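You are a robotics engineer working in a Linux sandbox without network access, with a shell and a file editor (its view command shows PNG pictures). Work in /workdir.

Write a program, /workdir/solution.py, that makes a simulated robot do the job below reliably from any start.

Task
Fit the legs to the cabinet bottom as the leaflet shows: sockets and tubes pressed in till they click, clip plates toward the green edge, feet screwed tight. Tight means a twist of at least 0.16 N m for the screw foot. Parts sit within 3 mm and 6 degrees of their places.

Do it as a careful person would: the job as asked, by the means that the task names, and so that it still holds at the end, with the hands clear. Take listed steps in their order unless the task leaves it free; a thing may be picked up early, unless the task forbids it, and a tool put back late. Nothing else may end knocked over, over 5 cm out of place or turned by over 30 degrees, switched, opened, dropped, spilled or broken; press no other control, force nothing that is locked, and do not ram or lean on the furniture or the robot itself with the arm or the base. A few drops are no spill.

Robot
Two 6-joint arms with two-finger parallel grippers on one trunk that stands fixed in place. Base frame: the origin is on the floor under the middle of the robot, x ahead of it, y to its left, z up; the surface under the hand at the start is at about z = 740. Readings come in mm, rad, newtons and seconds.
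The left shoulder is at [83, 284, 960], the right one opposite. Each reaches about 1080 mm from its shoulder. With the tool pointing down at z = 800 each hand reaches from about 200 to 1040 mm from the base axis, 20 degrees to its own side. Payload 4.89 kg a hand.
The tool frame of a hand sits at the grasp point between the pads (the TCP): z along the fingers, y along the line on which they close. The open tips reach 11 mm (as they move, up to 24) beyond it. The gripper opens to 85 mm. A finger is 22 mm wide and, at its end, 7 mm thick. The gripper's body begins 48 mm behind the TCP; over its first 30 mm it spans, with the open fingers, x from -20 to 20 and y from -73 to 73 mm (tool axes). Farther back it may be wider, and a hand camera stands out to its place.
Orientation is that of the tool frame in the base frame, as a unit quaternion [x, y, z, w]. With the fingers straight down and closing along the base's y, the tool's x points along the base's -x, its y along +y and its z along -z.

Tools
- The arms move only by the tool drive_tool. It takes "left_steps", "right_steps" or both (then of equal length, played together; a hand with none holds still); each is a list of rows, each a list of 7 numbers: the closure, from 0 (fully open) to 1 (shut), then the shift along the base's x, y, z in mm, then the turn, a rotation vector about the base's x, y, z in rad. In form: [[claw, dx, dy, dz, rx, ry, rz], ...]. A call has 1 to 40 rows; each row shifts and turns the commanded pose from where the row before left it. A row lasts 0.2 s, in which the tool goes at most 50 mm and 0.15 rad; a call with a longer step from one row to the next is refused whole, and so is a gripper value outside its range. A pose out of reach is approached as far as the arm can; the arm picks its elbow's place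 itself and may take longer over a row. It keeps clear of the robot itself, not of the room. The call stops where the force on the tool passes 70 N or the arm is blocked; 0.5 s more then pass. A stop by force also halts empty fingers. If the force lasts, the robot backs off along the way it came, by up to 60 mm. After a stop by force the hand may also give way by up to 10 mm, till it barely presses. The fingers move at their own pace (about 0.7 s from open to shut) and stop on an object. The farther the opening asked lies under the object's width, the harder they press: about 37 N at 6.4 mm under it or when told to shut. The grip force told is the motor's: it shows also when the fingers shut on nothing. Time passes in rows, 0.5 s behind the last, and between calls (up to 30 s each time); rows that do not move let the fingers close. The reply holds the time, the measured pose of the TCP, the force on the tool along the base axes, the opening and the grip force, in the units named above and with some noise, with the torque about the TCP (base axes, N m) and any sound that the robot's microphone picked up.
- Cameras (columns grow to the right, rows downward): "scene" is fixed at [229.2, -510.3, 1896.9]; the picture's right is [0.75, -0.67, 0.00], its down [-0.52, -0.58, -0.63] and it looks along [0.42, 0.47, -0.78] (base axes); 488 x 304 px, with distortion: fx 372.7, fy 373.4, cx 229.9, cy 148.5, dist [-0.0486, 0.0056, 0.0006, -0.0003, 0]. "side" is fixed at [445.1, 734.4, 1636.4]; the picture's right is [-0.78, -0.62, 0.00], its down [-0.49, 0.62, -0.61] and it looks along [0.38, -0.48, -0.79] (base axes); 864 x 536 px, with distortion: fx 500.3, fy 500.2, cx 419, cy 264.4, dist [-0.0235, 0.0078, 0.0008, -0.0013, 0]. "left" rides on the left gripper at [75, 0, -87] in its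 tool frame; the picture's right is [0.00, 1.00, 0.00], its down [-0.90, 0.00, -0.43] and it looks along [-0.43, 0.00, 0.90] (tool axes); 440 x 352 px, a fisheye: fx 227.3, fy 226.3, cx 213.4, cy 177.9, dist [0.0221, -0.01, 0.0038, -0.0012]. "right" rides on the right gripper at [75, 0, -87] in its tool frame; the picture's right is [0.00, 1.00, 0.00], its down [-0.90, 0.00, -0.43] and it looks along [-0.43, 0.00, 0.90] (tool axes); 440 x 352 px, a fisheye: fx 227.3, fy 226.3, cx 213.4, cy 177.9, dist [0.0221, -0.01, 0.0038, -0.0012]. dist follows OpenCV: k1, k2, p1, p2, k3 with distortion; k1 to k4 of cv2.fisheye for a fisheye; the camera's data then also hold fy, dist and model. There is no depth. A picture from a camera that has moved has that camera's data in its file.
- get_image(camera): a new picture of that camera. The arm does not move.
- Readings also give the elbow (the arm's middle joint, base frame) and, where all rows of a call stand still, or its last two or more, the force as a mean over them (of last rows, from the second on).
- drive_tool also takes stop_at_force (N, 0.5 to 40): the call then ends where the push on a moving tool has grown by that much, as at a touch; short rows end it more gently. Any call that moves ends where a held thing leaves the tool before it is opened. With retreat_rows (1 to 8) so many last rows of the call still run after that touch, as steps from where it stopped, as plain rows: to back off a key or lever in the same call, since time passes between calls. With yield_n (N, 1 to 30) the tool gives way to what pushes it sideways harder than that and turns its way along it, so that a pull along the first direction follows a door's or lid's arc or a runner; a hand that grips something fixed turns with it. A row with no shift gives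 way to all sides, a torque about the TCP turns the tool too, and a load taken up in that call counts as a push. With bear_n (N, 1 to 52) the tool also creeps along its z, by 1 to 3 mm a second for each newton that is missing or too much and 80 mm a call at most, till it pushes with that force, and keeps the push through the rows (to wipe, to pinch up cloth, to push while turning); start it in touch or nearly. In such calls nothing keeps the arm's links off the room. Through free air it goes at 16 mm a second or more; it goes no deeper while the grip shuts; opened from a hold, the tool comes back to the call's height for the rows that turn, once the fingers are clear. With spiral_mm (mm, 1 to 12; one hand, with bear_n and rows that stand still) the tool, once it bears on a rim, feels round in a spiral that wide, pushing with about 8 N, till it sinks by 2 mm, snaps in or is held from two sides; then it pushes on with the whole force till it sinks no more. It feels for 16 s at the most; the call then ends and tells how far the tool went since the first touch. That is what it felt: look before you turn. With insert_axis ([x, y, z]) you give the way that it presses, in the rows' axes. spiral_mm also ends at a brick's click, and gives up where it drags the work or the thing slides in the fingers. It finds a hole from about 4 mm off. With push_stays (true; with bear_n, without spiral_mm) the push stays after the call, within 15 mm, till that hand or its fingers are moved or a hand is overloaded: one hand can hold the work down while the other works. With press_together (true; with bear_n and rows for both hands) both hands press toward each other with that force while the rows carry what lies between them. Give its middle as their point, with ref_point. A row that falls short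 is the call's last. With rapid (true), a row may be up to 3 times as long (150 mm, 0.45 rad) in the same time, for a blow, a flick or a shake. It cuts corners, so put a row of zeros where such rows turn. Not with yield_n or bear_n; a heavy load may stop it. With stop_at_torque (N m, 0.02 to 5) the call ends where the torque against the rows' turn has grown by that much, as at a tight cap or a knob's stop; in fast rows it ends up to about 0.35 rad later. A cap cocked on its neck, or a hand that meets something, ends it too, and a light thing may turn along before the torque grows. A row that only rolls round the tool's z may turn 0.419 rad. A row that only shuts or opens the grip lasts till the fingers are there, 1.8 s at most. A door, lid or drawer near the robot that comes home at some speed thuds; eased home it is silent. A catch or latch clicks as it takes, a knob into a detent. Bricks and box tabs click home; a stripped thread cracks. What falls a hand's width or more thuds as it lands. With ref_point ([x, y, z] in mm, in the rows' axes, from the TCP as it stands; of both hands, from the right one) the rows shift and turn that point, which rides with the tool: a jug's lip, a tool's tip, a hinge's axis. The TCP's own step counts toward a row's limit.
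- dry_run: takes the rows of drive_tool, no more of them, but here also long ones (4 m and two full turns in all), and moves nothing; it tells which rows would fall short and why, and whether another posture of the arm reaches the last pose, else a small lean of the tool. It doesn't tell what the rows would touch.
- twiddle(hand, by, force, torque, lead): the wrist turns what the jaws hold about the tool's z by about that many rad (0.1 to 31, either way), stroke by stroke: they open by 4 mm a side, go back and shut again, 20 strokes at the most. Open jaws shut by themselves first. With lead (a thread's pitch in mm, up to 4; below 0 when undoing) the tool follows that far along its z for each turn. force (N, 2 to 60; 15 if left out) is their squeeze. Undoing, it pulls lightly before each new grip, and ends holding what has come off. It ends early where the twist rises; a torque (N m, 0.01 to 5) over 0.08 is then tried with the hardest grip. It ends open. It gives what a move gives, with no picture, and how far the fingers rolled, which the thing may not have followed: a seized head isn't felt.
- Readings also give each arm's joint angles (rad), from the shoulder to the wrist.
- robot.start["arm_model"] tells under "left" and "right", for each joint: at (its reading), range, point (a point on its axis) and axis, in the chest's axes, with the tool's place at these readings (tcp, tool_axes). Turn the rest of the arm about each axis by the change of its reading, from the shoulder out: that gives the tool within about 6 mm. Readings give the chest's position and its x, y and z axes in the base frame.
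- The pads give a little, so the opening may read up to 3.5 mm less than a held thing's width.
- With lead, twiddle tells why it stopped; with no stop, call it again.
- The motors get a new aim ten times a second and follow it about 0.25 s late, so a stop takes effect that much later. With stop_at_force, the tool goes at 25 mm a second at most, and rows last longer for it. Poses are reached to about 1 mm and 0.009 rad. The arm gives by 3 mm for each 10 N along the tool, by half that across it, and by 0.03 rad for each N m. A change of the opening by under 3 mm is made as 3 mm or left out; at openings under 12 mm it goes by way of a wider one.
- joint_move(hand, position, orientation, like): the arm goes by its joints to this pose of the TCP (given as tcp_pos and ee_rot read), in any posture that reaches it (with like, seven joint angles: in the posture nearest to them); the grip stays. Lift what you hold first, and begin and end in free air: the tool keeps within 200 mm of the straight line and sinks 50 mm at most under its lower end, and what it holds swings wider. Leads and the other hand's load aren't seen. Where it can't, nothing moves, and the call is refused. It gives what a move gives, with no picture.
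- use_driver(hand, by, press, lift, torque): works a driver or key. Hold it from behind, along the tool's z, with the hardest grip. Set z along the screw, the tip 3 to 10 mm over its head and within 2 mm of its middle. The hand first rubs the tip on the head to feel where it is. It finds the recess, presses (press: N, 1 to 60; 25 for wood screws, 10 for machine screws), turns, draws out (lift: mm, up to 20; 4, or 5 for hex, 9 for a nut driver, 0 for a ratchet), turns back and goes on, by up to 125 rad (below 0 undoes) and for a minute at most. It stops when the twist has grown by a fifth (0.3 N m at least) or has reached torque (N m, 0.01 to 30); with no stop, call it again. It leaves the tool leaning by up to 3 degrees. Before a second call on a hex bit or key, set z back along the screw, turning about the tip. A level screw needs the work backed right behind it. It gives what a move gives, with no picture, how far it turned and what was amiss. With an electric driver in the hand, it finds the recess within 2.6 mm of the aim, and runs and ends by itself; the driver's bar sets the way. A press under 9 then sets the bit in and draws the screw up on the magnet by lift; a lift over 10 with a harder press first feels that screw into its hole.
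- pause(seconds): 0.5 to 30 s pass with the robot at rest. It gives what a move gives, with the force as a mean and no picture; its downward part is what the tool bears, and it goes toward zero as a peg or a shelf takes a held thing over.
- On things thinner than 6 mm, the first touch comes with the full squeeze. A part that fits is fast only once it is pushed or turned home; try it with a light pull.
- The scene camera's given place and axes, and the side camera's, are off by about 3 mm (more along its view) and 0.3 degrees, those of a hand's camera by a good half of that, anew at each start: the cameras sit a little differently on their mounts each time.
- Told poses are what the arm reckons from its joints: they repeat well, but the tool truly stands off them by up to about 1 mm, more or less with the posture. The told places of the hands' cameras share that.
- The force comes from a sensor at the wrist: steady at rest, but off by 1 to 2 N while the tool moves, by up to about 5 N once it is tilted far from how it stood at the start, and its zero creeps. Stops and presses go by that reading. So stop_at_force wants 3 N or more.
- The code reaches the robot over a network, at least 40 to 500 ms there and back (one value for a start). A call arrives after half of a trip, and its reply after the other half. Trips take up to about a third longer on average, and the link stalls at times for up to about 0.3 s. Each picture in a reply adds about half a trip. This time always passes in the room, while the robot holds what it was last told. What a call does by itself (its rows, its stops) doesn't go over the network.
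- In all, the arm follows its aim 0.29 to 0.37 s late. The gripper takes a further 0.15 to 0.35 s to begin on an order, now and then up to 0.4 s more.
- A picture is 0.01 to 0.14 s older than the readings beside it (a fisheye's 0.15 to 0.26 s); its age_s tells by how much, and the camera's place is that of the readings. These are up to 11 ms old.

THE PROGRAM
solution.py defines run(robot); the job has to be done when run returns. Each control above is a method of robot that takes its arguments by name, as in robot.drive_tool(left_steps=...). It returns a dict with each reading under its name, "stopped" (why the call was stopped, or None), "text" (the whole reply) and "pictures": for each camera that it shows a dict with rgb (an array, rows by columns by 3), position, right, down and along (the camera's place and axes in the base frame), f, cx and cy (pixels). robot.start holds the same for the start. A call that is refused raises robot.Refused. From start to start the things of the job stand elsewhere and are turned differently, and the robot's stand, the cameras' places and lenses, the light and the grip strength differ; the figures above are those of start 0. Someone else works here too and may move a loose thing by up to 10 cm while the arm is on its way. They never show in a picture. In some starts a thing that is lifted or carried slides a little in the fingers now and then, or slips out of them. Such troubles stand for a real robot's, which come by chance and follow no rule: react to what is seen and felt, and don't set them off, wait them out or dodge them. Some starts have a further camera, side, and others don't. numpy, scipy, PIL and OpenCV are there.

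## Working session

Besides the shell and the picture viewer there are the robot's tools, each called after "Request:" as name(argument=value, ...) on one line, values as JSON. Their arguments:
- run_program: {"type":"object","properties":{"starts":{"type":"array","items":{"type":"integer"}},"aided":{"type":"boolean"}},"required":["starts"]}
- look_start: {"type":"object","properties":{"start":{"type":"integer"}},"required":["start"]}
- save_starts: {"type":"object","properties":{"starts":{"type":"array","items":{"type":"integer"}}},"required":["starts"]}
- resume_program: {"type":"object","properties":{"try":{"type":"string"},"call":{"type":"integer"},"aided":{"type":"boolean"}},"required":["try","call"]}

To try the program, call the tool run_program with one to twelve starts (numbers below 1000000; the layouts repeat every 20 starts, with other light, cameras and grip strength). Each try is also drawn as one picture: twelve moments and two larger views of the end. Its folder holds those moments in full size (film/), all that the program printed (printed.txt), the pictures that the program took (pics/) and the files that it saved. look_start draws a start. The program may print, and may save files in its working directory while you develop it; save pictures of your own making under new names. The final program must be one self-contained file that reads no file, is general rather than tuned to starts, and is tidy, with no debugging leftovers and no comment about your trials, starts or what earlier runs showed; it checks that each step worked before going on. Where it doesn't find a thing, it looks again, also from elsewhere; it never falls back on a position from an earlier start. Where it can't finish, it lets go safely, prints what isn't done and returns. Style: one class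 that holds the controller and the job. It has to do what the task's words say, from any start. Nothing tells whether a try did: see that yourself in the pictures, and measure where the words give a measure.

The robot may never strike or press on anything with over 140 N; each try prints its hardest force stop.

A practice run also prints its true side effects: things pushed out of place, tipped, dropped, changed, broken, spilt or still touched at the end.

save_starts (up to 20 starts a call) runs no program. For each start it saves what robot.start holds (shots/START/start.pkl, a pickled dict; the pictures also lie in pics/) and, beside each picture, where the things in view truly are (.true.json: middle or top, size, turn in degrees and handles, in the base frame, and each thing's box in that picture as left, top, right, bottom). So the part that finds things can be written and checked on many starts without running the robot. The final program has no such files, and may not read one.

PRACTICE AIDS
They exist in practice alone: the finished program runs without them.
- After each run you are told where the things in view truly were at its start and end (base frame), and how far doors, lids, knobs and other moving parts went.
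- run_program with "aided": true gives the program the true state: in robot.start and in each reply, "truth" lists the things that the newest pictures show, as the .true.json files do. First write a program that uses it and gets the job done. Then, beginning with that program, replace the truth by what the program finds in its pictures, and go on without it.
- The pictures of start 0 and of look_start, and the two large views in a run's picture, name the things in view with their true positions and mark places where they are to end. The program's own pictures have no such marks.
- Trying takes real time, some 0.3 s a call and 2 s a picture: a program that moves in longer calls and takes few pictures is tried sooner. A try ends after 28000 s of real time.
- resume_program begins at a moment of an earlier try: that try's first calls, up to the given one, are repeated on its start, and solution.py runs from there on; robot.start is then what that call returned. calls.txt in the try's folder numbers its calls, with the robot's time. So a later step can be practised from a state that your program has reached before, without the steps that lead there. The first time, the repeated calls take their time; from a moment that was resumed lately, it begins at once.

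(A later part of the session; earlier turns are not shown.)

```bash
cd /workdir && cat src/80_job.py
```

```text
    # ------------------------------------------------------------------ taking parts and putting them down

    def fetch(self, kind, leg):
        """Takes a loose part for a leg and returns the hand that has it. What has fallen over, is in the way or
        can't go to the leg as it lies is first stood between the legs."""
        for _ in range(MOST_REGRASPS):
            standing = [part for part in self.loose if part.kind == kind and self.upright(part)]
            fallen = [part for part in self.loose if part.kind == kind and not self.upright(part)]
            in_the_way = [part for part in self.loose if self.floor_under(self.middle(part)) > self.table
                          and np.linalg.norm((self.middle(part) - self.seated(kind, leg).pos)[:2]) < 105]
            plan = (self.choose(fallen, leg, False) or self.choose(standing, leg, True)
                    or self.choose(in_the_way, leg, False) or self.choose(standing, leg, False))
            if plan is None:
                raise RuntimeError(f"no hand can take a {kind}" if standing + fallen else f"no {kind} is in sight")
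            self.pick(plan)
            if plan.fitting:
                return plan.hand
            self.put_down(plan.hand)
            if not self.upright(plan.part):
                self.survey()
        raise RuntimeError(f"no {kind} comes to stand so that it can be fitted")

    def pick(self, plan):
        """Takes a loose part and lifts it, after looking from above and from close by that it is still there."""
        hand, part, arm = plan.hand, plan.part, self.arms[plan.hand]
        self.tried.append(plan.pose)
        self.use(hand)
        near = self.shifted(plan.pose, back=APPROACH)
        self.travel(hand, self.shifted(near, max(self.table + 180 - near[2], 0) * UP), self.shifted(near, 30 * UP),
                    arm.pose)
        self.set_opening(hand, plan.opening)
        self.check_loose(self.look(hand))
        self.travel(hand, near)
        view = self.look(hand)
        self.check_loose(view)
        before = self.turned(part, 0 * UP)
        share = self.fit(part, [self.without(view, self.others(part))], self.play(part, 3, 0.1), (10, 6, 4, 3, 2, 2))
        self.note("pick", plan, share, before, part)
        poses = self.grasps(part, plan.grip)
        moved = np.linalg.norm(self.middle(part) - self.middle(before))
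        if share < LEAST_SHARE_CLOSE[part.kind] or moved > 8 or not len(poses):
            self.loose = [thing for thing in self.loose if thing is not part]
            raise RuntimeError(f"the {part.kind} isn't where it was")
        pose = min(poses, key=lambda pose: np.abs(pose[3:] - plan.pose[3:]).sum())
        self.move(hand, self.shifted(pose, back=APPROACH - 15))
        if self.feel(hand, pose, 4) and np.linalg.norm(arm.pose[:3] - pose[:3]) > 3:
            self.move(hand, self.shifted(pose, back=APPROACH))
            raise RuntimeError(f"the fingers met something on their way to the {part.kind}")
        self.set_opening(hand, 0)
        if abs(arm.opening - plan.grip.width) > (4 if plan.fitting else 11):
            self.set_opening(hand, plan.opening)
            self.move(hand, self.shifted(pose, back=APPROACH))
            raise RuntimeError(f"the jaws didn't close on the {part.kind}")
        arm.held = self.in_hand(part, *self.reading(hand))
        arm.held.pos[1] -= (arm.held.pos + arm.held.rot @ plan.grip.anchor)[1]
        self.loose = [thing for thing in self.loose if thing is not part]
        self.move(hand, self.shifted(pose, LIFT * UP))

    def hold_over(self, hand, target):
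        """The hand pose that has the held part at a target, or else on a free spot between the legs."""
        arm = self.arms[hand]
        cost, pose = self.best_hold(hand, arm.held, arm.opening, target, self.loose)
        if not np.isfinite(cost):
            raise RuntimeError(f"the {arm.held.kind} can't be brought to a place as it is held")
        return pose

    def put_down(self, hand):
        """Stands the held part between the legs and lets go of it."""
        pose = self.hold_over(hand, None)
        self.travel(hand, self.shifted(pose, LIFT * UP))
        self.feel(hand, self.shifted(pose, -8 * UP), 2)
        part = self.in_room(self.arms[hand].held, *self.reading(hand))
        self.note("put", hand, np.degrees(pose[3:]), self.arms[hand].pose - pose, self.true(part))
        yaw = np.arctan2(part.rot[1, 0], part.rot[0, 0])
        self.loose.append(self.make(part.kind, [*self.middle(part)[:2], self.panel.pos[2]], self.about_z(yaw)))
        self.release(hand)

    # ------------------------------------------------------------------ putting parts on the legs

    def line_up(self, hand, leg):
        """Shows the held part beside its leg and measures both; returns the hand poses at its entry and at rest."""
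        arm, kind = self.arms[hand], self.arms[hand].held.kind
        over = self.shifted(self.hold_over(hand, self.seated(kind, leg)), (ENTRY[kind] - SEAT[kind] + HOVER) * UP)
        across = self.tool_axes(over)[:, 1]
        across *= np.sign(across @ (self.panel.pos - over[:3]))
        back = (arm.base - over[:3]) * [1, 1, 0] / np.linalg.norm((arm.base - over[:3])[:2])
        views, axis = [], None
        for side in (75, 100, -75, -100):
            goals = (self.shifted(over, side * across + pull * back) for pull in (0, 30, 60))
            corners = next(filter(None, (self.route(hand, goal) for goal in goals)), None) if axis is None else None
            if corners:
                self.move(hand, *corners)
                view = self.look(hand)
                views.append(self.without(view, [self.find_in_hand(hand, view)]))
                axis = self.find_leg(hand, leg, views)
        if axis is None:
            raise RuntimeError(f"the {leg.name} leg's place isn't seen where it was")
        poses = []
        for height in (ENTRY[kind], REST[kind]):
            target = self.seated(kind, leg, height)
            target.pos[:2] += axis[:2] * height
            poses.append(min(self.holds_at(arm.held, target), key=lambda pose: abs(pose[3] - over[3])))
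        self.travel(hand, self.shifted(poses[0], HOVER * UP))
        return poses

    def back_out(self, hand, entry, reason):
        self.move(hand, self.shifted(entry, HOVER * UP))
        raise RuntimeError(reason)

    def set_in(self, hand, leg):
        """Lowers the held socket, tube or foot into its leg, feeling for the way in, and presses it till it clicks."""
        arm, kind = self.arms[hand], self.arms[hand].held.kind
        entry, rest = self.line_up(hand, leg)
        if self.feel(hand, self.shifted(entry, 5 * UP), 3):
            self.back_out(hand, entry, f"the {kind} met something over its place")
        way = (rest - entry)[:3] / (entry[2] - rest[2])
        self.clicked = False
        on_rim = self.lower(hand, 10 * way, 1.2)
        if on_rim:
            self.bear_down(hand, 10)
        if arm.pose[2] > entry[2] - 3.5 and not self.clicked:
            self.bear_down(hand, PRESSES[0] if kind == "socket" else 10, spiral_mm=4)
        if arm.pose[2] > entry[2] - 2.5 and not self.clicked:
            self.back_out(hand, entry, f"the {kind} didn't go into its place")
        if arm.pose[2] > rest[2] + 8 and not self.clicked:
            self.lower(hand, (arm.pose[2] - rest[2] - 5) * way, 3)
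        if arm.pose[2] > rest[2] + 1.5 and not self.clicked:
            self.lower(hand, min(arm.pose[2] - rest[2] + 8, 16) * way, 1.2)
        if arm.pose[2] > rest[2] + 6 and not self.clicked:
            self.bear_down(hand, 10, spiral_mm=4)
        if kind == "foot":
            self.bear_down(hand, 10)
        elif arm.pose[2] < rest[2] + 6:
            self.snap_in(hand)
        self.note("set", hand, leg, on_rim, self.clicked, entry, rest)
        if arm.pose[2] > rest[2] + 4 and not self.clicked:
            self.back_out(hand, entry, f"the {kind} stuck on its way down")

    def slide_on(self, hand, leg):
        """Hooks the held clip over its tube plate side first, levels it and slides it down onto the socket."""
        arm = self.arms[hand]
        entry, rest = self.line_up(hand, leg)
        clip = self.in_room(arm.held, entry[:3], self.tool_axes(entry))
        ahead, across = clip.rot[:, 0], self.tool_axes(entry)[:, 1]
        heel, tip = clip.pos - CLIP_BORE * ahead, CLIP_TIP * np.sign(np.cross(across, UP) @ ahead)
        tipped = np.r_[heel + Rotation.from_rotvec(-tip * across).apply(entry[:3] - heel), entry[3], entry[4] + tip]
        self.move(hand, self.shifted(tipped, 8 * UP - 3 * ahead))
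        idle = self.force(hand)
        if self.feel(hand, self.shifted(tipped, -3 * UP - 3 * ahead), 1, 3) and arm.pose[2] > tipped[2] - 1:
            self.back_out(hand, entry, "the clip met the end of its tube")
        self.feel(hand, self.shifted(arm.pose, 6.5 * ahead), 0.5, 3)
        give = (self.force(hand) - idle) * [1, 1, 0] / SIDE_STIFFNESS - 0.5 * ahead
        shift = self.reading(hand)[0] - tipped[:3] + give
        self.note("hook", shift, give)
        self.feel(hand, self.shifted(entry, shift - 3 * UP), 1, 6)
        way = (rest - entry)[:3] / (entry[2] - rest[2])
        self.lower(hand, (arm.pose[2] - rest[2] - 4) * way, 3, 6)
        self.note("set", hand, leg, False, False, entry, rest)
        if arm.pose[2] > entry[2] - 15:
            self.back_out(hand, entry, "the clip didn't go over its tube")
        self.lower(hand, 8 * way, 1)

    def mount(self, kind, leg):
        """Brings a loose part onto a leg and lets go of it. One that slips out may have dropped into its place."""
        hand, self.clicked = self.fetch(kind, leg), False
        for _ in range(2):
            leg.sure = self.attempt(self.slide_on if kind == "clip" else self.set_in, hand, leg)
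            if leg.sure or self.arms[hand].held is None:
                leg.fitted.append(kind)
                if self.clicked and kind in ("socket", "tube"):
                    leg.done.append(kind)
                return self.release(hand)
        raise RuntimeError(f"the {kind} doesn't go on as it is held")

    # ------------------------------------------------------------------ making parts fast

    def press_home(self, leg):
        """Presses on the rim of a socket or tube with the fingertips, for one that didn't click in the grip."""
        kind, hand = leg.fitted[-1], self.hands_for(leg)[0]
        arm, opening, top = self.arms[hand], GRIPS[kind][0].width - 12, np.max(SHAPES[kind], 0)[7]
        self.use(hand)
        self.look_over(hand, self.seated(kind, leg, max(top + 60, 160)).pos)
        self.find_on_leg(hand, kind, leg)
        rim = self.seated(kind, leg, REST[kind] + top).pos
        poses = [self.shifted(np.r_[rim, 0, pitch * DEG], back=self.tip_reach(opening)) for pitch in (0, 5, 10, 15)]
        self.set_opening(hand, opening)
        self.travel(hand, *(self.shifted(pose, 14 * UP) for pose in poses))
        above, self.clicked = arm.pose, False
        touched = self.feel(hand, self.shifted(above, -24 * UP), 1.5)
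        sunk = above[2] - 14 - arm.pose[2]
        if touched and kind == "socket" and sunk < -3.5:
            leg.fitted.pop()
        elif touched:
            self.snap_in(hand)
            if not self.clicked:
                self.drive(hand, self.line(arm.pose, self.shifted(arm.pose, -3 * UP), 1), 3)
        self.note("press", touched, self.clicked, sunk, self.force(hand))
        self.move(hand, self.shifted(above, 10 * UP))
        if not self.clicked and not (touched and sunk > REST[kind] - SEAT[kind] - 2):
            raise RuntimeError(f"the {kind} doesn't go home")

    def look_over(self, hand, point):
        """Brings the open hand to this point, or near it, where its camera sees the leg under it."""
        self.travel(hand, *(np.r_[point - [back, 0, 0], 0, 15 * DEG] for back in (30, 60, 90)))
        self.set_opening(hand, FULL_OPENING)

    def set_right(self, leg):
        """Makes sure that a clip rests on its socket with its plate toward the green edge; else takes it by the plate,
        turns it there and pushes it down."""
        hand, grip = self.hands_for(leg)[0], GRIPS["clip"][0]
        arm, opening = self.arms[hand], grip.width + RELEASE
        self.use(hand)
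        for _ in range(3):
            self.look_over(hand, self.seated("clip", leg, 135).pos - [55, 0, 0])
            clip, place = self.find_on_leg(hand, "clip", leg), self.seated("clip", leg)
            if clip.pos[2] - place.pos[2] < 2.5 and clip.rot[:, 0] @ place.rot[:, 0] > np.cos(CLIP_ASKEW):
                return
            poses = self.grasps(clip, grip)
            ends = np.array([min(self.holds_at(self.in_hand(clip, pose[:3], self.tool_axes(pose)), place),
                                 key=lambda end: abs(end[3] - pose[3])) for pose in poses])
            samples = [self.shifted(stage, back=back) for stage in (poses, ends) for back in (0, LEAVE / 2, LEAVE)]
            cost = self.strain(*self.tightest(hand, samples, opening, self.loose)) + (poses[:, 3:] ** 2).sum(1)
            if cost.min() > MARGINAL:
                raise RuntimeError("no hand can take the clip on its tube")
            pose, end = poses[cost.argmin()], ends[cost.argmin()]
            self.set_opening(hand, opening)
            self.travel(hand, self.shifted(pose, back=LEAVE))
            if self.feel(hand, pose, 4):
                raise RuntimeError("the fingers met something on their way to the clip")
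            self.set_opening(hand, 0)
            self.note("right", np.degrees(pose[3:]), np.degrees(end[3:]), arm.opening, self.force(hand))
            if abs(arm.opening - grip.width) < 4:
                self.feel(hand, np.r_[end[:2], pose[2], end[3:]], 1.5, 8)
                self.lower(hand, (end[2] - arm.pose[2] - 1) * UP, 2)
            self.release(hand)
        raise RuntimeError("the clip doesn't stay turned toward the green edge")

    def stroke(self, leg):
        """The hand, and its poses at falling yaw, for the longest clear turn of a foot that stands on its tube."""
        best = (-np.inf, None, None)
        grasps = self.grasps(self.seated("foot", leg, REST["foot"]), GRIPS["foot"][0])
        for hand in self.hands_for(leg):
            for pitch in np.array([0, 5, 10, 15, 20]) * DEG:
                poses = grasps[np.isclose(grasps[:, 4], pitch)][::-1]
                samples = [self.shifted(poses, rise * UP) for rise in (SEAT["foot"] - REST["foot"], 35)]
                gap, slack = self.tightest(hand, samples, GRIPS["foot"][0].width + RELEASE, self.loose)
                clear = (gap > 4) & (slack > 10)
                for run in np.split(np.arange(len(poses)), np.flatnonzero(np.diff(clear)) + 1):
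                    run = run[max(len(run) - 25, 0) // 2:][:25]
                    score = len(run) - pitch / DEG
                    if clear[run[0]] and len(run) > 3 and score > best[0]:
                        best = (score, hand, poses[run])
            if best[1] is not None:
                return best[1:]
        raise RuntimeError(f"no hand can turn the {leg.name} foot")

    def twist(self, hand):
        return self.reply[hand + "_ft_torque"][2]

    @staticmethod
    def along(arc, start, end, step):
        """Poses on an arc from one yaw (left out) to another."""
        yaws = np.linspace(start, end, int(np.ceil(abs(end - start) / step + 1e-6)) + 1)[1:]
        return np.column_stack([np.interp(-yaws, -arc[:, 3], column) for column in arc.T])

    def turn_foot(self, hand, arc):
        """One stroke: grips the foot and turns it along an arc; returns whether it is tight."""
        arm, idle = self.arms[hand], self.twist(hand)
        self.set_opening(hand, 0)
        if abs(arm.opening - GRIPS["foot"][0].width) > 4:
            raise RuntimeError("the jaws didn't close on the foot")
        seating = self.drive(hand, self.along(arc, arc[0, 3], arc[-1, 3], 0.108), 1, stop_at_torque=0.1)
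        while (seating or self.twist(hand) - idle > 0.1) and self.twist(hand) - idle < TIGHT and arm.pose[3] > arc[-1, 3]:
            step = np.clip((TIGHT - self.twist(hand) + idle) / 0.04, 1, 4) * DEG
            self.drive(hand, self.along(arc, arm.pose[3], max(arm.pose[3] - step, arc[-1, 3]), step), 3)
        return self.twist(hand) - idle >= TIGHT

    def screw(self, leg):
        """Turns a foot down its thread stroke by stroke, till the twist that it bears shows that it is tight."""
        hand, poses = self.stroke(leg)
        arm, opening, before = self.arms[hand], GRIPS["foot"][0].width + RELEASE, self.panel.pos.copy()
        self.use(hand)
        self.travel(hand, self.shifted(poses[len(poses) // 2], 50 * UP))
        self.set_opening(hand, opening)
        foot = self.find_on_leg(hand, "foot", leg)
        poses = self.shifted(poses, self.panel.pos - before)
        thread, lead = REST["foot"] - SEAT["foot"], THREAD_PITCH / (2 * np.pi)
        sunk = np.clip(self.seated("foot", leg, REST["foot"]).pos[2] - foot.pos[2], 0, thread)
        self.travel(hand, self.shifted(poses[0], 35 * UP))
        if self.feel(hand, self.shifted(poses[0], -sunk * UP), 4):
            raise RuntimeError("the fingers met the foot")
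        for _ in range(int(MOST_TURNS * 2 * np.pi / (poses[0, 3] - poses[-1, 3])) + 1):
            arc = self.shifted(poses, -np.minimum(sunk + (poses[0, 3] - poses[:, 3]) * lead, thread + 1)[:, None] * UP)
            tight = self.turn_foot(hand, arc)
            sunk = min(sunk + (poses[0, 3] - arm.pose[3]) * lead, thread)
            self.note("stroke", hand, sunk, np.degrees(arm.pose[3]), self.twist(hand), self.force(hand))
            if tight:
                return self.release(hand)
            self.set_opening(hand, opening)
            if self.drive(hand, self.along(self.shifted(poses, -sunk * UP), arm.pose[3], poses[0, 3], 0.14), 2):
                raise RuntimeError(f"the {hand} hand was stopped as it turned back")
        raise RuntimeError("the foot doesn't get tight")

    # ------------------------------------------------------------------ seeing it through

    def fit_part(self, kind, leg):
        """One step of the leaflet, taken up from wherever it was left."""
        if kind not in leg.fitted:
            self.mount(kind, leg)
        if kind not in leg.done:
            {"clip": self.set_right, "foot": self.screw}.get(kind, self.press_home)(leg)
            leg.done.append(kind)

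    def free_hand(self, hand):
        """Has a hand put down what it holds and draws it back from whatever it is at."""
        arm = self.arms[hand]
        self.drive(hand, [], 2)
        self.take_aim(hand)
        if arm.held is not None:
            self.use(hand)
            if not self.attempt(self.put_down, hand) and arm.held is not None:
                self.feel(hand, self.shifted(arm.pose, (self.table - arm.pose[2]) * UP), 4)
                self.release(hand)
        elif arm.claw == 1 or self.panel is not None and self.clearance(hand, arm.pose, arm.opening)[0][0] < TRAVEL_GAP:
            self.release(hand)

    def attempt(self, step, *arguments):
        """Runs a step; returns whether it went through."""
        try:
            step(*arguments)
            return True
        except (RuntimeError, self.robot.Refused) as setback:
            print(f"Setback: {setback}")
            self.note("setback", setback)
            return False

    def persist(self, step, *arguments):
        """Tries a step till it goes through; after each setback it frees the hands and looks again from elsewhere."""
        for number in range(TRIES):
            if self.attempt(step, *arguments):
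                return True
            for hand in HANDS:
                self.attempt(self.free_hand, hand)
            if self.surveyed:
                self.attempt(self.survey, SURVEY_SHIFTS[number % len(SURVEY_SHIFTS)])
        return False

    def note(self, *facts):
        pass

    def true(self, part):
        pass

    def run(self):
        if self.persist(self.first_look) and self.persist(self.survey):
            given_up = []
            for kind, leg in self.steps:
                if leg.name not in given_up and not self.persist(self.fit_part, kind, leg):
                    given_up.append(leg.name)
            for leg in self.legs:
                if "clip" in leg.done and not self.persist(self.set_right, leg):
                    leg.done.remove("clip")
            for hand in HANDS:
                self.attempt(self.park, hand)
        undone = [f"{leg.name} {kind}" for kind, leg in self.steps if kind not in leg.done]
        print("Not done: " + ", ".join(undone) if undone else "All legs are fitted.")
```

```bash
cd /workdir && cat src/20_see.py src/30_panel.py
```

```text
    # ------------------------------------------------------------------ pictures

    @staticmethod
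    def camera_axes(picture):
        u, _, v = np.linalg.svd(np.array([picture["right"], picture["down"], picture["along"]], float).T)
        return u @ v

    def make_view(self, hand, picture):
        """Wraps a hand camera's picture with its calibrated place and the maps that the searches use."""
        arm = self.arms[hand]
        tool = self.camera_axes(picture) @ self.camera_axes(CAMERA_MOUNT).T
        tcp = np.asarray(picture["position"], float) - tool @ CAMERA_MOUNT["position"]
        view = SimpleNamespace(picture=picture, tool=tool, tcp=tcp, origin=tcp + tool @ arm.mount,
                               axes=self.camera_axes(picture))
        rgb = cv2.GaussianBlur(np.asarray(picture["rgb"], np.float32), (0, 0), 0.7)
        rows, columns = np.indices(rgb.shape[:2])
        view.lit = np.hypot(columns - picture["cx"], rows - picture["cy"]) < 1.07 * picture["f"]
        view.seen = view.lit & ~self.paint(view, self.jaws(tcp, tool, arm.opening), 4)
        red, green, blue = np.moveaxis(rgb, 2, 0)
        white = np.percentile(red[view.seen], 99)
        woody = view.seen & (red > 1.25 * blue) & (red > green) & (red > 0.5 * white)
        clipped, level = red > 0.96 * white, 0.9 * white
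        if (woody & ~clipped).sum() > 3000:
            arm.tint = np.median(rgb[woody & ~clipped] / red[woody & ~clipped, None], axis=0)
            level = min(level, np.median(red[woody]))
        red, green, blue = np.moveaxis(rgb / np.float32(level * arm.tint), 2, 0)
        view.light = (red + green) / 2
        view.warm = (1.45 * red - blue) / 0.45
        view.wood = np.where(clipped, blue < 1.08 * green, (blue < 1.15 * red) & (red > 0.45) & (green < 1.1 * red))
        view.green = (green > 1.3 * red) & (green > 0.93 * blue) & (green > 0.3)
        bare = np.maximum((view.warm - 0.25) / 0.35, (view.light - 0.95) / 0.15)
        view.solid = np.clip(1 - bare, 0, 1)
        return view

    @staticmethod
    def project(view, points):
        lens, local = view.picture, (points - view.origin) @ view.axes
        radius = np.maximum(np.hypot(local[..., 0], local[..., 1]), 1e-9)
        angle = np.arctan2(radius, local[..., 2])
        bent = angle * np.polyval([*lens["dist"][3::-1], 1], np.minimum(angle, 1.3) ** 2)
        return local[..., :2] * (bent / radius)[..., None] * [lens["f"], lens["fy"]] + [lens["cx"], lens["cy"]]

    @staticmethod
    def on_level(view, pixels, height):
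        """Where the rays through these pixels meet a level plane."""
        lens = view.picture
        flat = (pixels - [lens["cx"], lens["cy"]]) / [lens["f"], lens["fy"]]
        bent = angle = np.maximum(np.linalg.norm(flat, axis=-1, keepdims=True), 1e-9)
        for _ in range(6):
            angle = bent / np.polyval([*lens["dist"][3::-1], 1], angle ** 2)
        rays = np.concatenate([flat * np.sin(angle) / bent, np.cos(angle)], -1) @ view.axes.T
        return view.origin + rays * (height - view.origin[2]) / np.minimum(rays[..., 2:], -1e-3)

    @staticmethod
    def sample(image, pixels):
        grid = pixels.reshape(len(pixels), -1, 2).astype(np.float32)
        values = cv2.remap(np.asarray(image, np.float32), grid[..., 0], grid[..., 1], cv2.INTER_LINEAR)
        return values.reshape(pixels.shape[:-1])

    def paint(self, view, thing, margin):
        """The pixels that a thing covers, widened by a margin."""
        mask = np.zeros(view.lit.shape, np.uint8)
        for box in thing.shape:
            corners = self.corners(box, 16)
            bottom, top = np.split(corners, 2)
            points = np.vstack([corners, (bottom + top) / 2]) @ thing.rot.T + thing.pos
            cv2.fillConvexPoly(mask, cv2.convexHull(self.project(view, points).round().astype(np.int32)), 1)
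        return cv2.dilate(mask, cv2.getStructuringElement(cv2.MORPH_ELLIPSE, (2 * margin + 1,) * 2)) > 0

    def outline(self, view, thing):
        """Points on a thing's silhouette, about 3 pixels apart, with their pixels and outward normals."""
        eye = (view.origin - thing.pos) @ thing.rot
        ahead = (self.middle(thing) - view.origin) @ thing.rot
        ahead /= np.linalg.norm(ahead)
        across = np.cross(view.axes[:, 1] @ thing.rot, ahead)
        across /= np.linalg.norm(across)
        basis = np.stack([across, np.cross(ahead, across), ahead], 1)

        def flatten(points):
            local = (points - eye) @ basis
            return view.picture["f"] * local[:, :2] / np.maximum(local[:, 2:], 1.0)

        points, tangents, owners, hulls = [], [], [], []
        for number, box in enumerate(thing.shape):
            corners = self.corners(box)
            ring = corners[cv2.convexHull(flatten(corners).astype(np.float32), returnPoints=False)[:, 0]]
            flat = flatten(ring)
            edges, steps = np.roll(flat, -1, 0) - flat, np.roll(ring, -1, 0) - ring
            lengths = np.maximum(np.linalg.norm(edges, axis=1), 1e-6)
            normals = np.stack([edges[:, 1], -edges[:, 0]], 1) / lengths[:, None]
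            hulls.append((normals, (normals * flat).sum(1)))
            ends = np.cumsum(lengths)
            marks = np.arange(1.5, ends[-1], max(3.0, ends[-1] / 400))
            edge = np.searchsorted(ends, marks)
            points.append(ring[edge] + steps[edge] * (1 - (ends[edge] - marks) / lengths[edge])[:, None])
            tangents.append(steps[edge] / lengths[edge, None])
            owners.append(np.full(len(edge), number))
        points, tangents, owners = np.vstack(points), np.vstack(tangents), np.concatenate(owners)
        flat, keep = flatten(points), np.ones(len(points), bool)
        for number, (normals, offsets) in enumerate(hulls):
            keep &= (owners == number) | ((flat @ normals.T - offsets).max(1) > np.where(owners < number, -0.3, 0.3))
        return self.edge_marks(view, thing, points[keep], tangents[keep])

    def clip_edges(self, view, clip):
        """Like outline, for a flat clip: its top may be as bright as the ground, so only its dark sides count."""
        eye, (bottom, top) = (view.origin - clip.pos) @ clip.rot, clip.shape[0, 6:]
        corners, rise = np.column_stack([CLIP_CONTOUR, np.full(len(CLIP_CONTOUR), bottom)]), (top - bottom) * UP
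        sides = np.roll(corners, -1, 0) - corners
        facing = (np.cross(sides, UP) * (eye - corners)).sum(1) > 0
        strokes = [stroke for corner, side in zip(corners[facing], sides[facing])
                   for stroke in ((corner, side), (corner + side + rise, -side))]
        strokes += [(corner + rise, -rise) if after else (corner, rise)
                    for corner, before, after in zip(corners, np.roll(facing, 1), facing) if before != after]
        counts = [max(round(np.linalg.norm(way) / 2), 1) for _, way in strokes]
        points = np.array([start + way * (i + 0.5) / n for (start, way), n in zip(strokes, counts) for i in range(n)])
        tangents = np.repeat([way / np.linalg.norm(way) for _, way in strokes], counts, 0)
        sight = ((eye - points) * ((top - points[:, 2:]) / np.maximum(eye[2] - points[:, 2:], top)))[:, None]
        apart, skew = corners - points[:, None], np.cross(sight, sides)[..., 2] + 1e-9
        far, along = np.cross(apart, sides)[..., 2] / skew, np.cross(apart, sight)[..., 2] / skew
        shown = ~np.any((far > 0.02) & (far < 1) & (along > 0) & (along < 1), 1)
        return self.edge_marks(view, clip, points[shown], -tangents[shown])

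    def edge_marks(self, view, thing, points, tangents):
        """Points on a thing's edges in the room and in a view, and the normals there from dark to light."""
        points, tangents = points @ thing.rot.T + thing.pos, tangents @ thing.rot.T
        pixels = self.project(view, points)
        along = self.project(view, points + 0.1 * tangents) - pixels
        return points, pixels, np.stack([along[:, 1], -along[:, 0]], 1) / np.linalg.norm(along, axis=1)[:, None]

    def find_edges(self, image, pixels, normals, reach):
        """For each outline point the way along its normal to the best step from dark to light, and its size."""
        steps = np.arange(-reach - 1.5, reach + 1.6, 0.5)
        profiles = self.sample(image, pixels[:, None] + steps[:, None] * normals[:, None])
        rise, where = profiles[:, 4:] - profiles[:, :-4], steps[2:-2]
        peaks = (rise[:, 1:-1] >= rise[:, :-2]) & (rise[:, 1:-1] > rise[:, 2:])
        best = (rise[:, 1:-1] * peaks * np.exp(-0.5 * (where[1:-1] / reach) ** 2)).argmax(1)
        row = np.arange(len(best))
        before, peak, after = rise[row, best], rise[row, best + 1], rise[row, best + 2]
        shift = 0.25 * (after - before) / np.maximum(2 * peak - before - after, 1e-6)
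        return where[best + 1] + np.clip(shift, -0.5, 0.5), peak * peaks[row, best]

    def fit(self, thing, views, freedom, reaches=(6, 4, 3, 2, 2)):
        """Moves a thing till its silhouette lies on the edges in the views; returns the share that does.

        Each row of freedom is a way that it may move (shift, turn), as large as that move is likely to be."""
        freedom = np.asarray(freedom, float)
        total, share = np.zeros(len(freedom) + 1), 0.0
        edges = self.clip_edges if thing.kind == "clip" and thing.rot[2, 2] > 0.75 else self.outline
        for reach in reaches:
            centre = self.middle(thing)
            slopes, misses, sizes, count = [], [], [], 0
            for view in views:
                points, pixels, normals = edges(view, thing)
                seen, count = self.sample(view.seen, pixels) > 0.99, count + len(points)
                if seen.sum() < 8:
                    continue
                points, pixels, normals = points[seen], pixels[seen], normals[seen]
                miss, size = self.find_edges(view.light, pixels, normals, reach)
                moves = freedom[:, None, :3] + np.cross(freedom[:, None, 3:], points - centre)
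                slope = ((self.project(view, points + 0.01 * moves) - pixels) * normals).sum(2).T / 0.01
                slopes.append(np.column_stack([slope, np.full(len(slope), EDGE_BIAS)]))
                misses.append(miss - total[-1] * EDGE_BIAS)
                sizes.append(size)
            if not slopes:
                return 0.0
            slope, miss, size = np.vstack(slopes), np.concatenate(misses), np.concatenate(sizes)
            trust, step = np.clip((size - 0.03) / 0.1, 0, 1), np.zeros(len(total))
            for width in (reach, reach / 2, reach / 4):
                weight = trust / (1 + ((miss - slope @ step) / width) ** 2) ** 2
                step = np.linalg.solve(slope.T * weight @ slope + np.eye(len(total)), slope.T * weight @ miss - total)
            total += step
            move = step[:-1] @ freedom
            turn = Rotation.from_rotvec(move[3:]).as_matrix()
            thing.pos, thing.rot = centre + turn @ (thing.pos - centre) + move[:3], turn @ thing.rot
            share = float(trust @ np.exp(-((miss - slope @ step) / 0.9) ** 2) / max(len(miss), 0.35 * count))
        return share

    def calibrate(self, hand, views):
        """Finds how the camera sits on the hand from where its pictures show the open fingertips."""
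        arm, first = self.arms[hand], views[0]
        tips, links = (self.jaws(first.tcp, first.tool, arm.opening) for _ in range(2))
        tips.shape, links.shape = tips.shape[:4], links.shape[4:]
        seen = first.lit & ~self.paint(first, links, 10)
        stack = [SimpleNamespace(**{**vars(first), "seen": seen, "light": view.light}) for view in views]
        share = self.fit(tips, stack, 2.0 * np.eye(6)[:3], (12, 8, 5, 3, 2, 2))
        if share > 0.4:
            arm.mount = (first.origin - tips.pos) @ first.tool
        self.dbg = tips, stack[0]
        return share

    # ------------------------------------------------------------------ the panel

    def hole_marks(self, view):
        """Pixel centres of the small dark dots on white ground."""
        ground = cv2.morphologyEx(view.light, cv2.MORPH_CLOSE, cv2.getStructuringElement(cv2.MORPH_ELLIPSE, (19, 19)))
        depth = 1 - view.light / np.maximum(ground, 0.05)
        count, labels, stats, _ = cv2.connectedComponentsWithStats(((depth > 0.17) & view.seen).astype(np.uint8))
        marks = []
        for label in range(1, count):
            left, top, width, height, area = stats[label]
            if min(left, top) < 3 or max(width, height) > 24 or area < max(5, 0.55 * width * height):
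                continue
            window = np.s_[top - 3:top + height + 3, left - 3:left + width + 3]
            own = labels[window] == label
            if not view.seen[window].all() or np.any(labels[window][~own]) or depth[window].max() < 0.28:
                continue
            weight = np.clip(depth[window] / depth[window].max() - 0.3, 0, 0.4) * own
            rows, columns = np.indices(weight.shape)
            marks.append([np.average(columns, weights=weight) + left - 3, np.average(rows, weights=weight) + top - 3])
        return np.reshape(marks, (-1, 2))

    def find_panel(self, views):
        """Places the panel by its green edge: the line that most green lies on, with white on one side of it."""
        points = np.vstack([self.on_level(view, np.argwhere(view.green & view.seen)[:, ::-1].astype(float),
                                          self.table + PANEL_THICKNESS) for view in views])
        points = points[np.linalg.norm(points[:, :2], axis=1) < 1400]
        if len(points) < 150:
            return False
        on_line = np.zeros(len(points), bool)
        for yaw in np.arange(0, 180, 0.5) * DEG:
            bins = np.round((points @ self.about_z(yaw)[:, 0] + 1400) / 4).astype(int)
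            near = np.abs(bins - np.convolve(np.bincount(bins), np.ones(3), "same").argmax()) <= 2
            on_line = near if near.sum() > on_line.sum() else on_line
        points = points[on_line]
        along = np.r_[np.linalg.svd(points[:, :2] - points[:, :2].mean(0), full_matrices=False)[2][0], 0]
        marks = np.sort(points @ along)
        counts = np.searchsorted(marks, marks + 2 * PANEL_HALF[1] + 6) - np.arange(len(marks))
        low, high = marks[counts.argmax()], marks[counts.argmax() + counts.max() - 1]
        if high - low < 2 * PANEL_HALF[1] - 25:
            return False
        edge = points.mean(0) + along * ((low + high) / 2 - points.mean(0) @ along)
        strip = edge + np.linspace(-220, 220, 23)[:, None] * along
        back = max((np.cross(along, UP), np.cross(UP, along)), key=lambda way: np.nanmean(
            self.stack_views(views, strip + 35 * way, [view.light - view.warm for view in views])))
        self.panel = self.make("panel", edge + back * (PANEL_HALF[0] - GREEN_WIDTH / 2),
                               self.about_z(np.arctan2(back[1], back[0])))
        return True

    def match_holes(self, views, spots, freedom, gates):
        """Moves the panel till the holes at these spots lie on the dots in the views; returns how many do.

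        Freedom is how far it is likely to be off in x, y, z and yaw."""
        holes = np.array([[*(spot + peg), 0] for spot in spots for peg in PEG_PATTERN])
        marks, total, matched = [self.hole_marks(view) for view in views], np.zeros(4), 0
        for gate in gates:
            points = holes @ self.panel.rot.T + self.panel.pos
            pivot, slopes, misses = points.mean(0), [], []
            for view, dots in zip(views, marks):
                for dot, point in zip(dots, self.on_level(view, dots, pivot[2])):
                    hole = points[np.linalg.norm(points - point, axis=1).argmin()]
                    if np.linalg.norm(hole - point) < gate:
                        moves = np.vstack([np.eye(3), np.cross(UP, hole - pivot)]) * np.array(freedom)[:, None]
                        slopes.append((self.project(view, hole + 0.01 * moves) - self.project(view, hole)).T / 0.01)
                        misses.append(dot - self.project(view, hole))
            matched = len(slopes)
            if matched < 2:
                return 0
            slope, miss = np.vstack(slopes) / 0.4, np.concatenate(misses) / 0.4
            step = np.linalg.solve(slope.T @ slope + np.eye(4), slope.T @ miss - total)
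            total += step
            turn = self.about_z(step[3] * freedom[3])
            self.panel.pos = pivot + turn @ (self.panel.pos - pivot) + step[:3] * freedom[:3]
            self.panel.rot = turn @ self.panel.rot
        return matched
```

```bash
cd /workdir && cat src/40_parts.py; cat /tmp/g1.py; cat dev/show.sh
```

```text
    # ------------------------------------------------------------------ the table and what is on it

    def floor_under(self, points):
        """Height of the panel or the table under these points."""
        on_panel = np.all(np.abs((points - self.panel.pos) @ self.panel.rot)[..., :2] < PANEL_HALF, axis=-1)
        return np.where(on_panel, self.panel.pos[2], self.table)

    def on_table(self, points, margin=10):
        low, high = self.table_span + [[margin], [-margin]]
        return np.all((points[..., :2] > low) & (points[..., :2] < high), -1)

    def grid(self, centre, half, cell):
        x, y = np.meshgrid(*(np.arange(-h, h, cell) + c for c, h in zip(centre, half)), indexing="ij")
        points = np.stack([x, y, 0 * x], -1)
        points[..., 2] = self.floor_under(points)
        return points

    def stack_views(self, views, points, images):
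        """What each view's image holds at these points; NaN where the view doesn't show them."""
        layers = []
        for view, image in zip(views, images):
            pixels = self.project(view, points)
            layers.append(np.where(self.sample(view.seen, pixels) > 0.99, self.sample(image, pixels), np.nan))
        return np.array(layers)

    def map_room(self, views):
        """Finds the table's extent and the leaflet; the arms keep out of the unknown room beside the table."""
        points = self.grid(self.panel.pos[:2], (600, 900), 5.0)
        wood = (self.stack_views(views, points, [view.wood for view in views]) > 0.9).any(0)
        flat = cv2.medianBlur((wood | (self.distance(self.panel, points) < 10)).astype(np.uint8), 5)
        labels = cv2.connectedComponents(flat)[1]
        top = labels == labels[labels.shape[0] // 2, labels.shape[1] // 2]
        self.table_span = np.array([np.percentile([row[mask, axis][end] for row, mask in zip(rows, masks) if mask.any()], 50 - 25 * side)
                                    for end, side in ((0, 1), (-1, -1))
                                    for axis, rows, masks in ((0, points.swapaxes(0, 1), top.T), (1, points, top))]).reshape(2, 2)
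        (near, right), (far, left) = self.table_span
        self.walls = [self.make("wall", [(near + far) / 2, y, self.table], np.eye(3),
                                [(0, 0, 0, (far - near) / 2 + 150, 200, 0, -300, 1000)])
                      for y in (right - WALL_ROOM - 200, left + WALL_ROOM + 200)]
        covered = self.on_table(points) & ~top & (self.distance(self.panel, points) > 10)
        bulk = cv2.morphologyEx(covered.astype(np.uint8), cv2.MORPH_OPEN, np.ones((7, 7)))
        count, labels, stats, _ = cv2.connectedComponentsWithStats(bulk)
        self.stands = []
        self.dbg = covered, wood
        for label in range(1, count):
            if stats[label, cv2.CC_STAT_AREA] * 25 < 30000:
                continue
            blob = labels == label
            front = np.array([column[mask][0] for column, mask in zip(points.swapaxes(0, 1), blob.T) if mask.any()])
            core = front[len(front) // 5:-len(front) // 5]
            rot = self.about_z(-np.arctan(np.polyfit(core[:, 1], core[:, 0], 1)[0]))
            local = (points[blob] - core.mean(0)) @ rot
            sides = np.percentile(local[local[:, 0] < 60, 1], [0, 100])
            lean = Rotation.from_rotvec([0, LEAFLET_LEAN, 0]).as_matrix()
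            self.stands.append(self.make("leaflet", core.mean(0), rot @ lean,
                                         [(100, sides.mean(), 0, 106, np.ptp(sides) / 2 + 8, 0, -20, LEAFLET_HEIGHT)]))

    def resting(self, kind, heading, tilt, spin):
        """A part turned by these angles in degrees, with its middle over the origin and resting on that level."""
        part = self.make(kind, [0, 0, 0], Rotation.from_euler("ZYZ", [heading, tilt, spin], degrees=True).as_matrix())
        part.pos -= np.r_[self.middle(part)[:2], self.hull(part)[:, 2].min() * (tilt > 0)]
        return part

    @staticmethod
    def upright(part):
        return part.rot[2, 2] > np.cos(UPRIGHT)

    def play(self, part, shift, turn):
        """The freedom of a loose part for a fit: an upright one stays so."""
        if not self.upright(part):
            return np.diag([shift, shift, 0.6 * shift, turn, turn, turn])
        return np.diag([shift, shift, 0.7, 0, 0, turn * (part.kind in ("socket", "clip"))])[[0, 1, 2, 5]]

    def propose(self, views):
        """Parts that may be on the table, the likeliest first, by how well the space that looks solid matches them."""
        points = self.grid(self.panel.pos[:2], (450, 650), 2.5)
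        slices = {}
        for z in (13, 30, 70, 110):
            lowest = np.sort(self.stack_views(views, points + z * UP, [view.solid for view in views]), 0)
            slices[z] = np.nan_to_num((lowest[0] + lowest[1]) / 2)
        grey = [view.solid * np.clip(view.light / 0.25 - 1.5, 0, 1) for view in views]
        grey = self.stack_views(views, points + 17 * UP, grey)
        trust = np.array([view.wood[view.seen].mean() ** 2 for view in views])[:, None, None]
        grey = np.nansum(trust * grey, 0) / np.maximum((trust * np.isfinite(grey)).sum(0), 1e-6)
        offsets = np.arange(-30, 31) * 2.5
        patch = np.stack([*np.meshgrid(offsets, offsets, indexing="ij"), np.zeros((61, 61))], -1)
        free = self.on_table(points)
        for thing in self.stands + self.stacks():
            free &= self.distance(thing, points + 10 * UP) > 8
        found = []
        for kind, headings, tilt, spin in LIKELY_POSES:
            poses, scores = [self.resting(kind, heading, tilt, spin) for heading in headings], []
            for pose in poses:
                levels = []
                for z, image in ({17: grey} if kind == "clip" else slices).items():
                    gap = self.distance(pose, patch + z * UP)
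                    core, band = gap < 0, (gap > 4) & (gap < 10)
                    if core.any():
                        kernel = np.float32(core / core.sum() - 0.7 * band / band.sum())
                        levels.append(cv2.filter2D(np.float32(image), -1, kernel))
                scores.append(np.mean(levels, 0))
            best, which = np.max(scores, 0) * free, np.argmax(scores, 0)
            peaks = (best == cv2.dilate(best, np.ones((13, 13)))) & (best > (0.1 if kind == "clip" else 0.35))
            for i, j in sorted(np.argwhere(peaks), key=lambda at: -best[at[0], at[1]])[:20]:
                for turn in (0, 30, 60) if kind == "socket" else (0,):
                    found.append((best[i, j], self.turned(poses[which[i, j]], turn * DEG * UP, points[i, j])))
        return [part for _, part in sorted(found, key=lambda entry: -entry[0])]

    def near_views(self, thing, views):
        """The few views that show a thing best."""
        def cost(view):
            middle = self.middle(thing)
            hidden = self.sample(view.seen, self.project(view, middle[None]))[0] < 0.99
            return np.linalg.norm(middle - view.origin) + 1000 * hidden
        return [view for view in sorted(views, key=cost)[:4] if cost(view) < 600]

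    def judge(self, part, views):
        """Fits a loose part to the views and notes how well it does; a fallen one has to do better, and none floats."""
        views = self.near_views(part, views)
        share = self.fit(part, views, self.play(part, 5, 0.22), (7, 4, 3, 2, 2)) if len(views) > 1 else 0.0
        hull = self.hull(part)
        rests = self.on_table(self.middle(part), 22) and (hull[:, 2] - self.floor_under(hull)).min() < 8
        part.share = share * (1 if self.upright(part) else ODD_WORTH) * rests

    def tumble(self, seed, views):
        """The best fit of a part near a seed, tried in all the ways in which it may have come to lie."""
        tilts, count, spins = ODD_POSES[seed.kind]
        spot = np.r_[self.middle(seed)[:2], self.floor_under(self.middle(seed))]
        parts = [self.turned(self.resting(seed.kind, heading, tilt, spin), 0 * UP, spot) for tilt in tilts
                 for heading in np.linspace(0, 360, max(round(count * np.sin(tilt * DEG)), 1), False) for spin in spins]
        for keep in (8, 1):
            for part in parts:
                self.judge(part, views)
            parts = sorted(parts, key=lambda part: -part.share)[:keep]
        return parts[0]

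    def apart(self, part, others):
        return all(np.linalg.norm(self.middle(part) - self.middle(other)) > 30
                   and min(self.distance(other, self.middle(part)), self.distance(part, self.middle(other))) > 5
                   for other in others)

    def missing(self, kind, found):
        """How many parts of a kind are neither fitted nor among these."""
        return (sum(step == kind and kind not in leg.fitted for step, leg in self.steps)
                - sum(part.kind == kind for part in found))

    def known(self, part):
        """Whether a part lies as one of its kind did before."""
        return any(old.kind == part.kind and np.linalg.norm(self.middle(part) - self.middle(old)) < 5
                   and abs(part.rot[:, 2] @ old.rot[:, 2]) > np.cos(UPRIGHT) for old in self.loose)

    def sift(self, candidates, strictness):
        """The best of these parts that don't overlap, and no more of them than there are; known ones go first."""
        found = []
        for part in sorted(candidates, key=lambda part: -part.share - 0.05 * self.known(part)):
            if (part.share > strictness * LEAST_SHARE[part.kind] and self.missing(part.kind, found) > 0
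                    and self.apart(part, found + self.stacks())):
                found.append(part)
        return found

    def thread_up(self, tube, views):
        """Whether a fallen tube has its thread, a darker band, at the end that is taken for its top."""
        evidence = 0.0
        for view in self.near_views(tube, views):
            eye = (view.origin - tube.pos) @ tube.rot
            angles = np.arctan2(eye[1], eye[0]) + np.linspace(-0.7, 0.7, 9)
            ring = tube.shape[0, 5] * np.stack([np.cos(angles), np.sin(angles), 0 * angles], 1)
            for side in (1, -1):
                heights = tube.shape[0, 7] / 2 + side * (tube.shape[0, 7] / 2 - THREAD_LENGTH + np.r_[-8:-2, 3:9])
                pixels = self.project(view, (ring + heights[:, None, None] * UP) @ tube.rot.T + tube.pos)
                smooth, threaded = np.split(self.sample(view.light, pixels), 2)
                if self.sample(view.seen, pixels).min() > 0.99:
                    evidence += side * np.abs(smooth.mean(0) - threaded.mean(0)).mean()
        return evidence > 0

    def find_parts(self, views):
        """The loose parts. Those that are missing or newly placed are also looked for as fallen."""
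        candidates = self.propose(views)
        for part in candidates:
            self.judge(part, views)
        found = self.sift(candidates, 1.1)
        for kind in SEAT:
            seeds = []
            for part in candidates:
                if part.kind == kind and self.missing(kind, found) > 0 and self.apart(part, found + seeds):
                    seeds.append(part)
            seeds = seeds[:SEEDS] + [part for part in found if part.kind == kind and self.surveyed and not self.known(part)]
            candidates += [self.tumble(seed, views) for seed in seeds]
        self.cand = candidates
        found = self.sift(candidates, 0.85)
        for part in found:
            if part.kind == "tube" and abs(part.rot[2, 2]) < 0.9:
                wrong_way = not self.thread_up(part, views)
            else:
                wrong_way = part.kind in ("tube", "clip") and part.rot[2, 2] < 0
            if wrong_way:
                vars(part).update(vars(self.flipped(part)))
        return found
import sys; sys.path.insert(0,'/workdir/dev')
from off import *
import re,collections
ns=build(); J=blank(ns,3)
D=pickle.load(open('/workdir/runs/025_start63/dry.pkl','rb'))+pickle.load(open('/workdir/runs/025_start60/dry.pkl','rb'))
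def feat(h,g):
    sl,c,r=J.posture(h,g[None]); c=c[0]; a=J.arms[h]; tool=J.tool_axes(g)
    wrist=c[0]; link=(c[0]-c[1])/a.link; fore=c[3]-c[8]; w=wrist-a.base
    az=np.arctan2(w[1],w[0])-np.arcsin(a.offset/max(np.hypot(*w[:2]),200)); n=np.array([-np.sin(az),np.cos(az),0])
    fore=fore-n*(fore@n); fore/=np.linalg.norm(fore)
    w1=np.degrees(np.arctan2(np.cross(fore,link)@n,fore@link))
    zn=tool[:,2]@n
    sp=J.hand_spheres(85); P=g[:3]+sp[:,:3]@tool.T
    seg=np.vstack([c[2],c[3]+(c[8]-c[3])*np.linspace(0,1,21)[:,None]]); gap=(np.linalg.norm(P[:,None]-seg,axis=2)-sp[:,3:]-41).min()
    return sl[0],zn,w1,gap
R=[]
for h,g,n,t in D:
    why=re.search(r'\(row \d+: ([^;]*)',t); last=bool(re.search(r'short: row [\d, ]*\b%d\b'%n,t.split('(')[0]))
    R.append((h[0],why.group(1)[:40] if why else t[:20],last,*np.round(feat(h,g),2),*np.round(g[:3]),*np.degrees(g[3:]).round()))
print(collections.Counter((r[1],r[2]) for r in R)); print(J.arms['left'].offset,J.arms['right'].offset)
for r in sorted([r for r in R if r[2]],key=lambda r:(r[1],r[4]))[:45]: print(*r)
ok=np.array([r[3:7] for r in R if r[1].startswith('every')],float); print(np.percentile(ok,[0,1,5,50,95,99,100],axis=0).round(2))
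print(feat('right',np.array([703,110,785,150*np.pi/180,-65*np.pi/180])),feat('left',np.array([701,94,787,-165*np.pi/180,-65*np.pi/180])))
#!/bin/sh
awk -v a=$2 -v b=$3 '$1>=a && $1<=b' /workdir/runs/$1/calls.log | sed "s/{'stop_at_force': \([0-9.]*\)}/saf\1/; s/stopped in row/stop row/; s/the force on the tool/force/" | cut -c1-${4:-190}; echo
```

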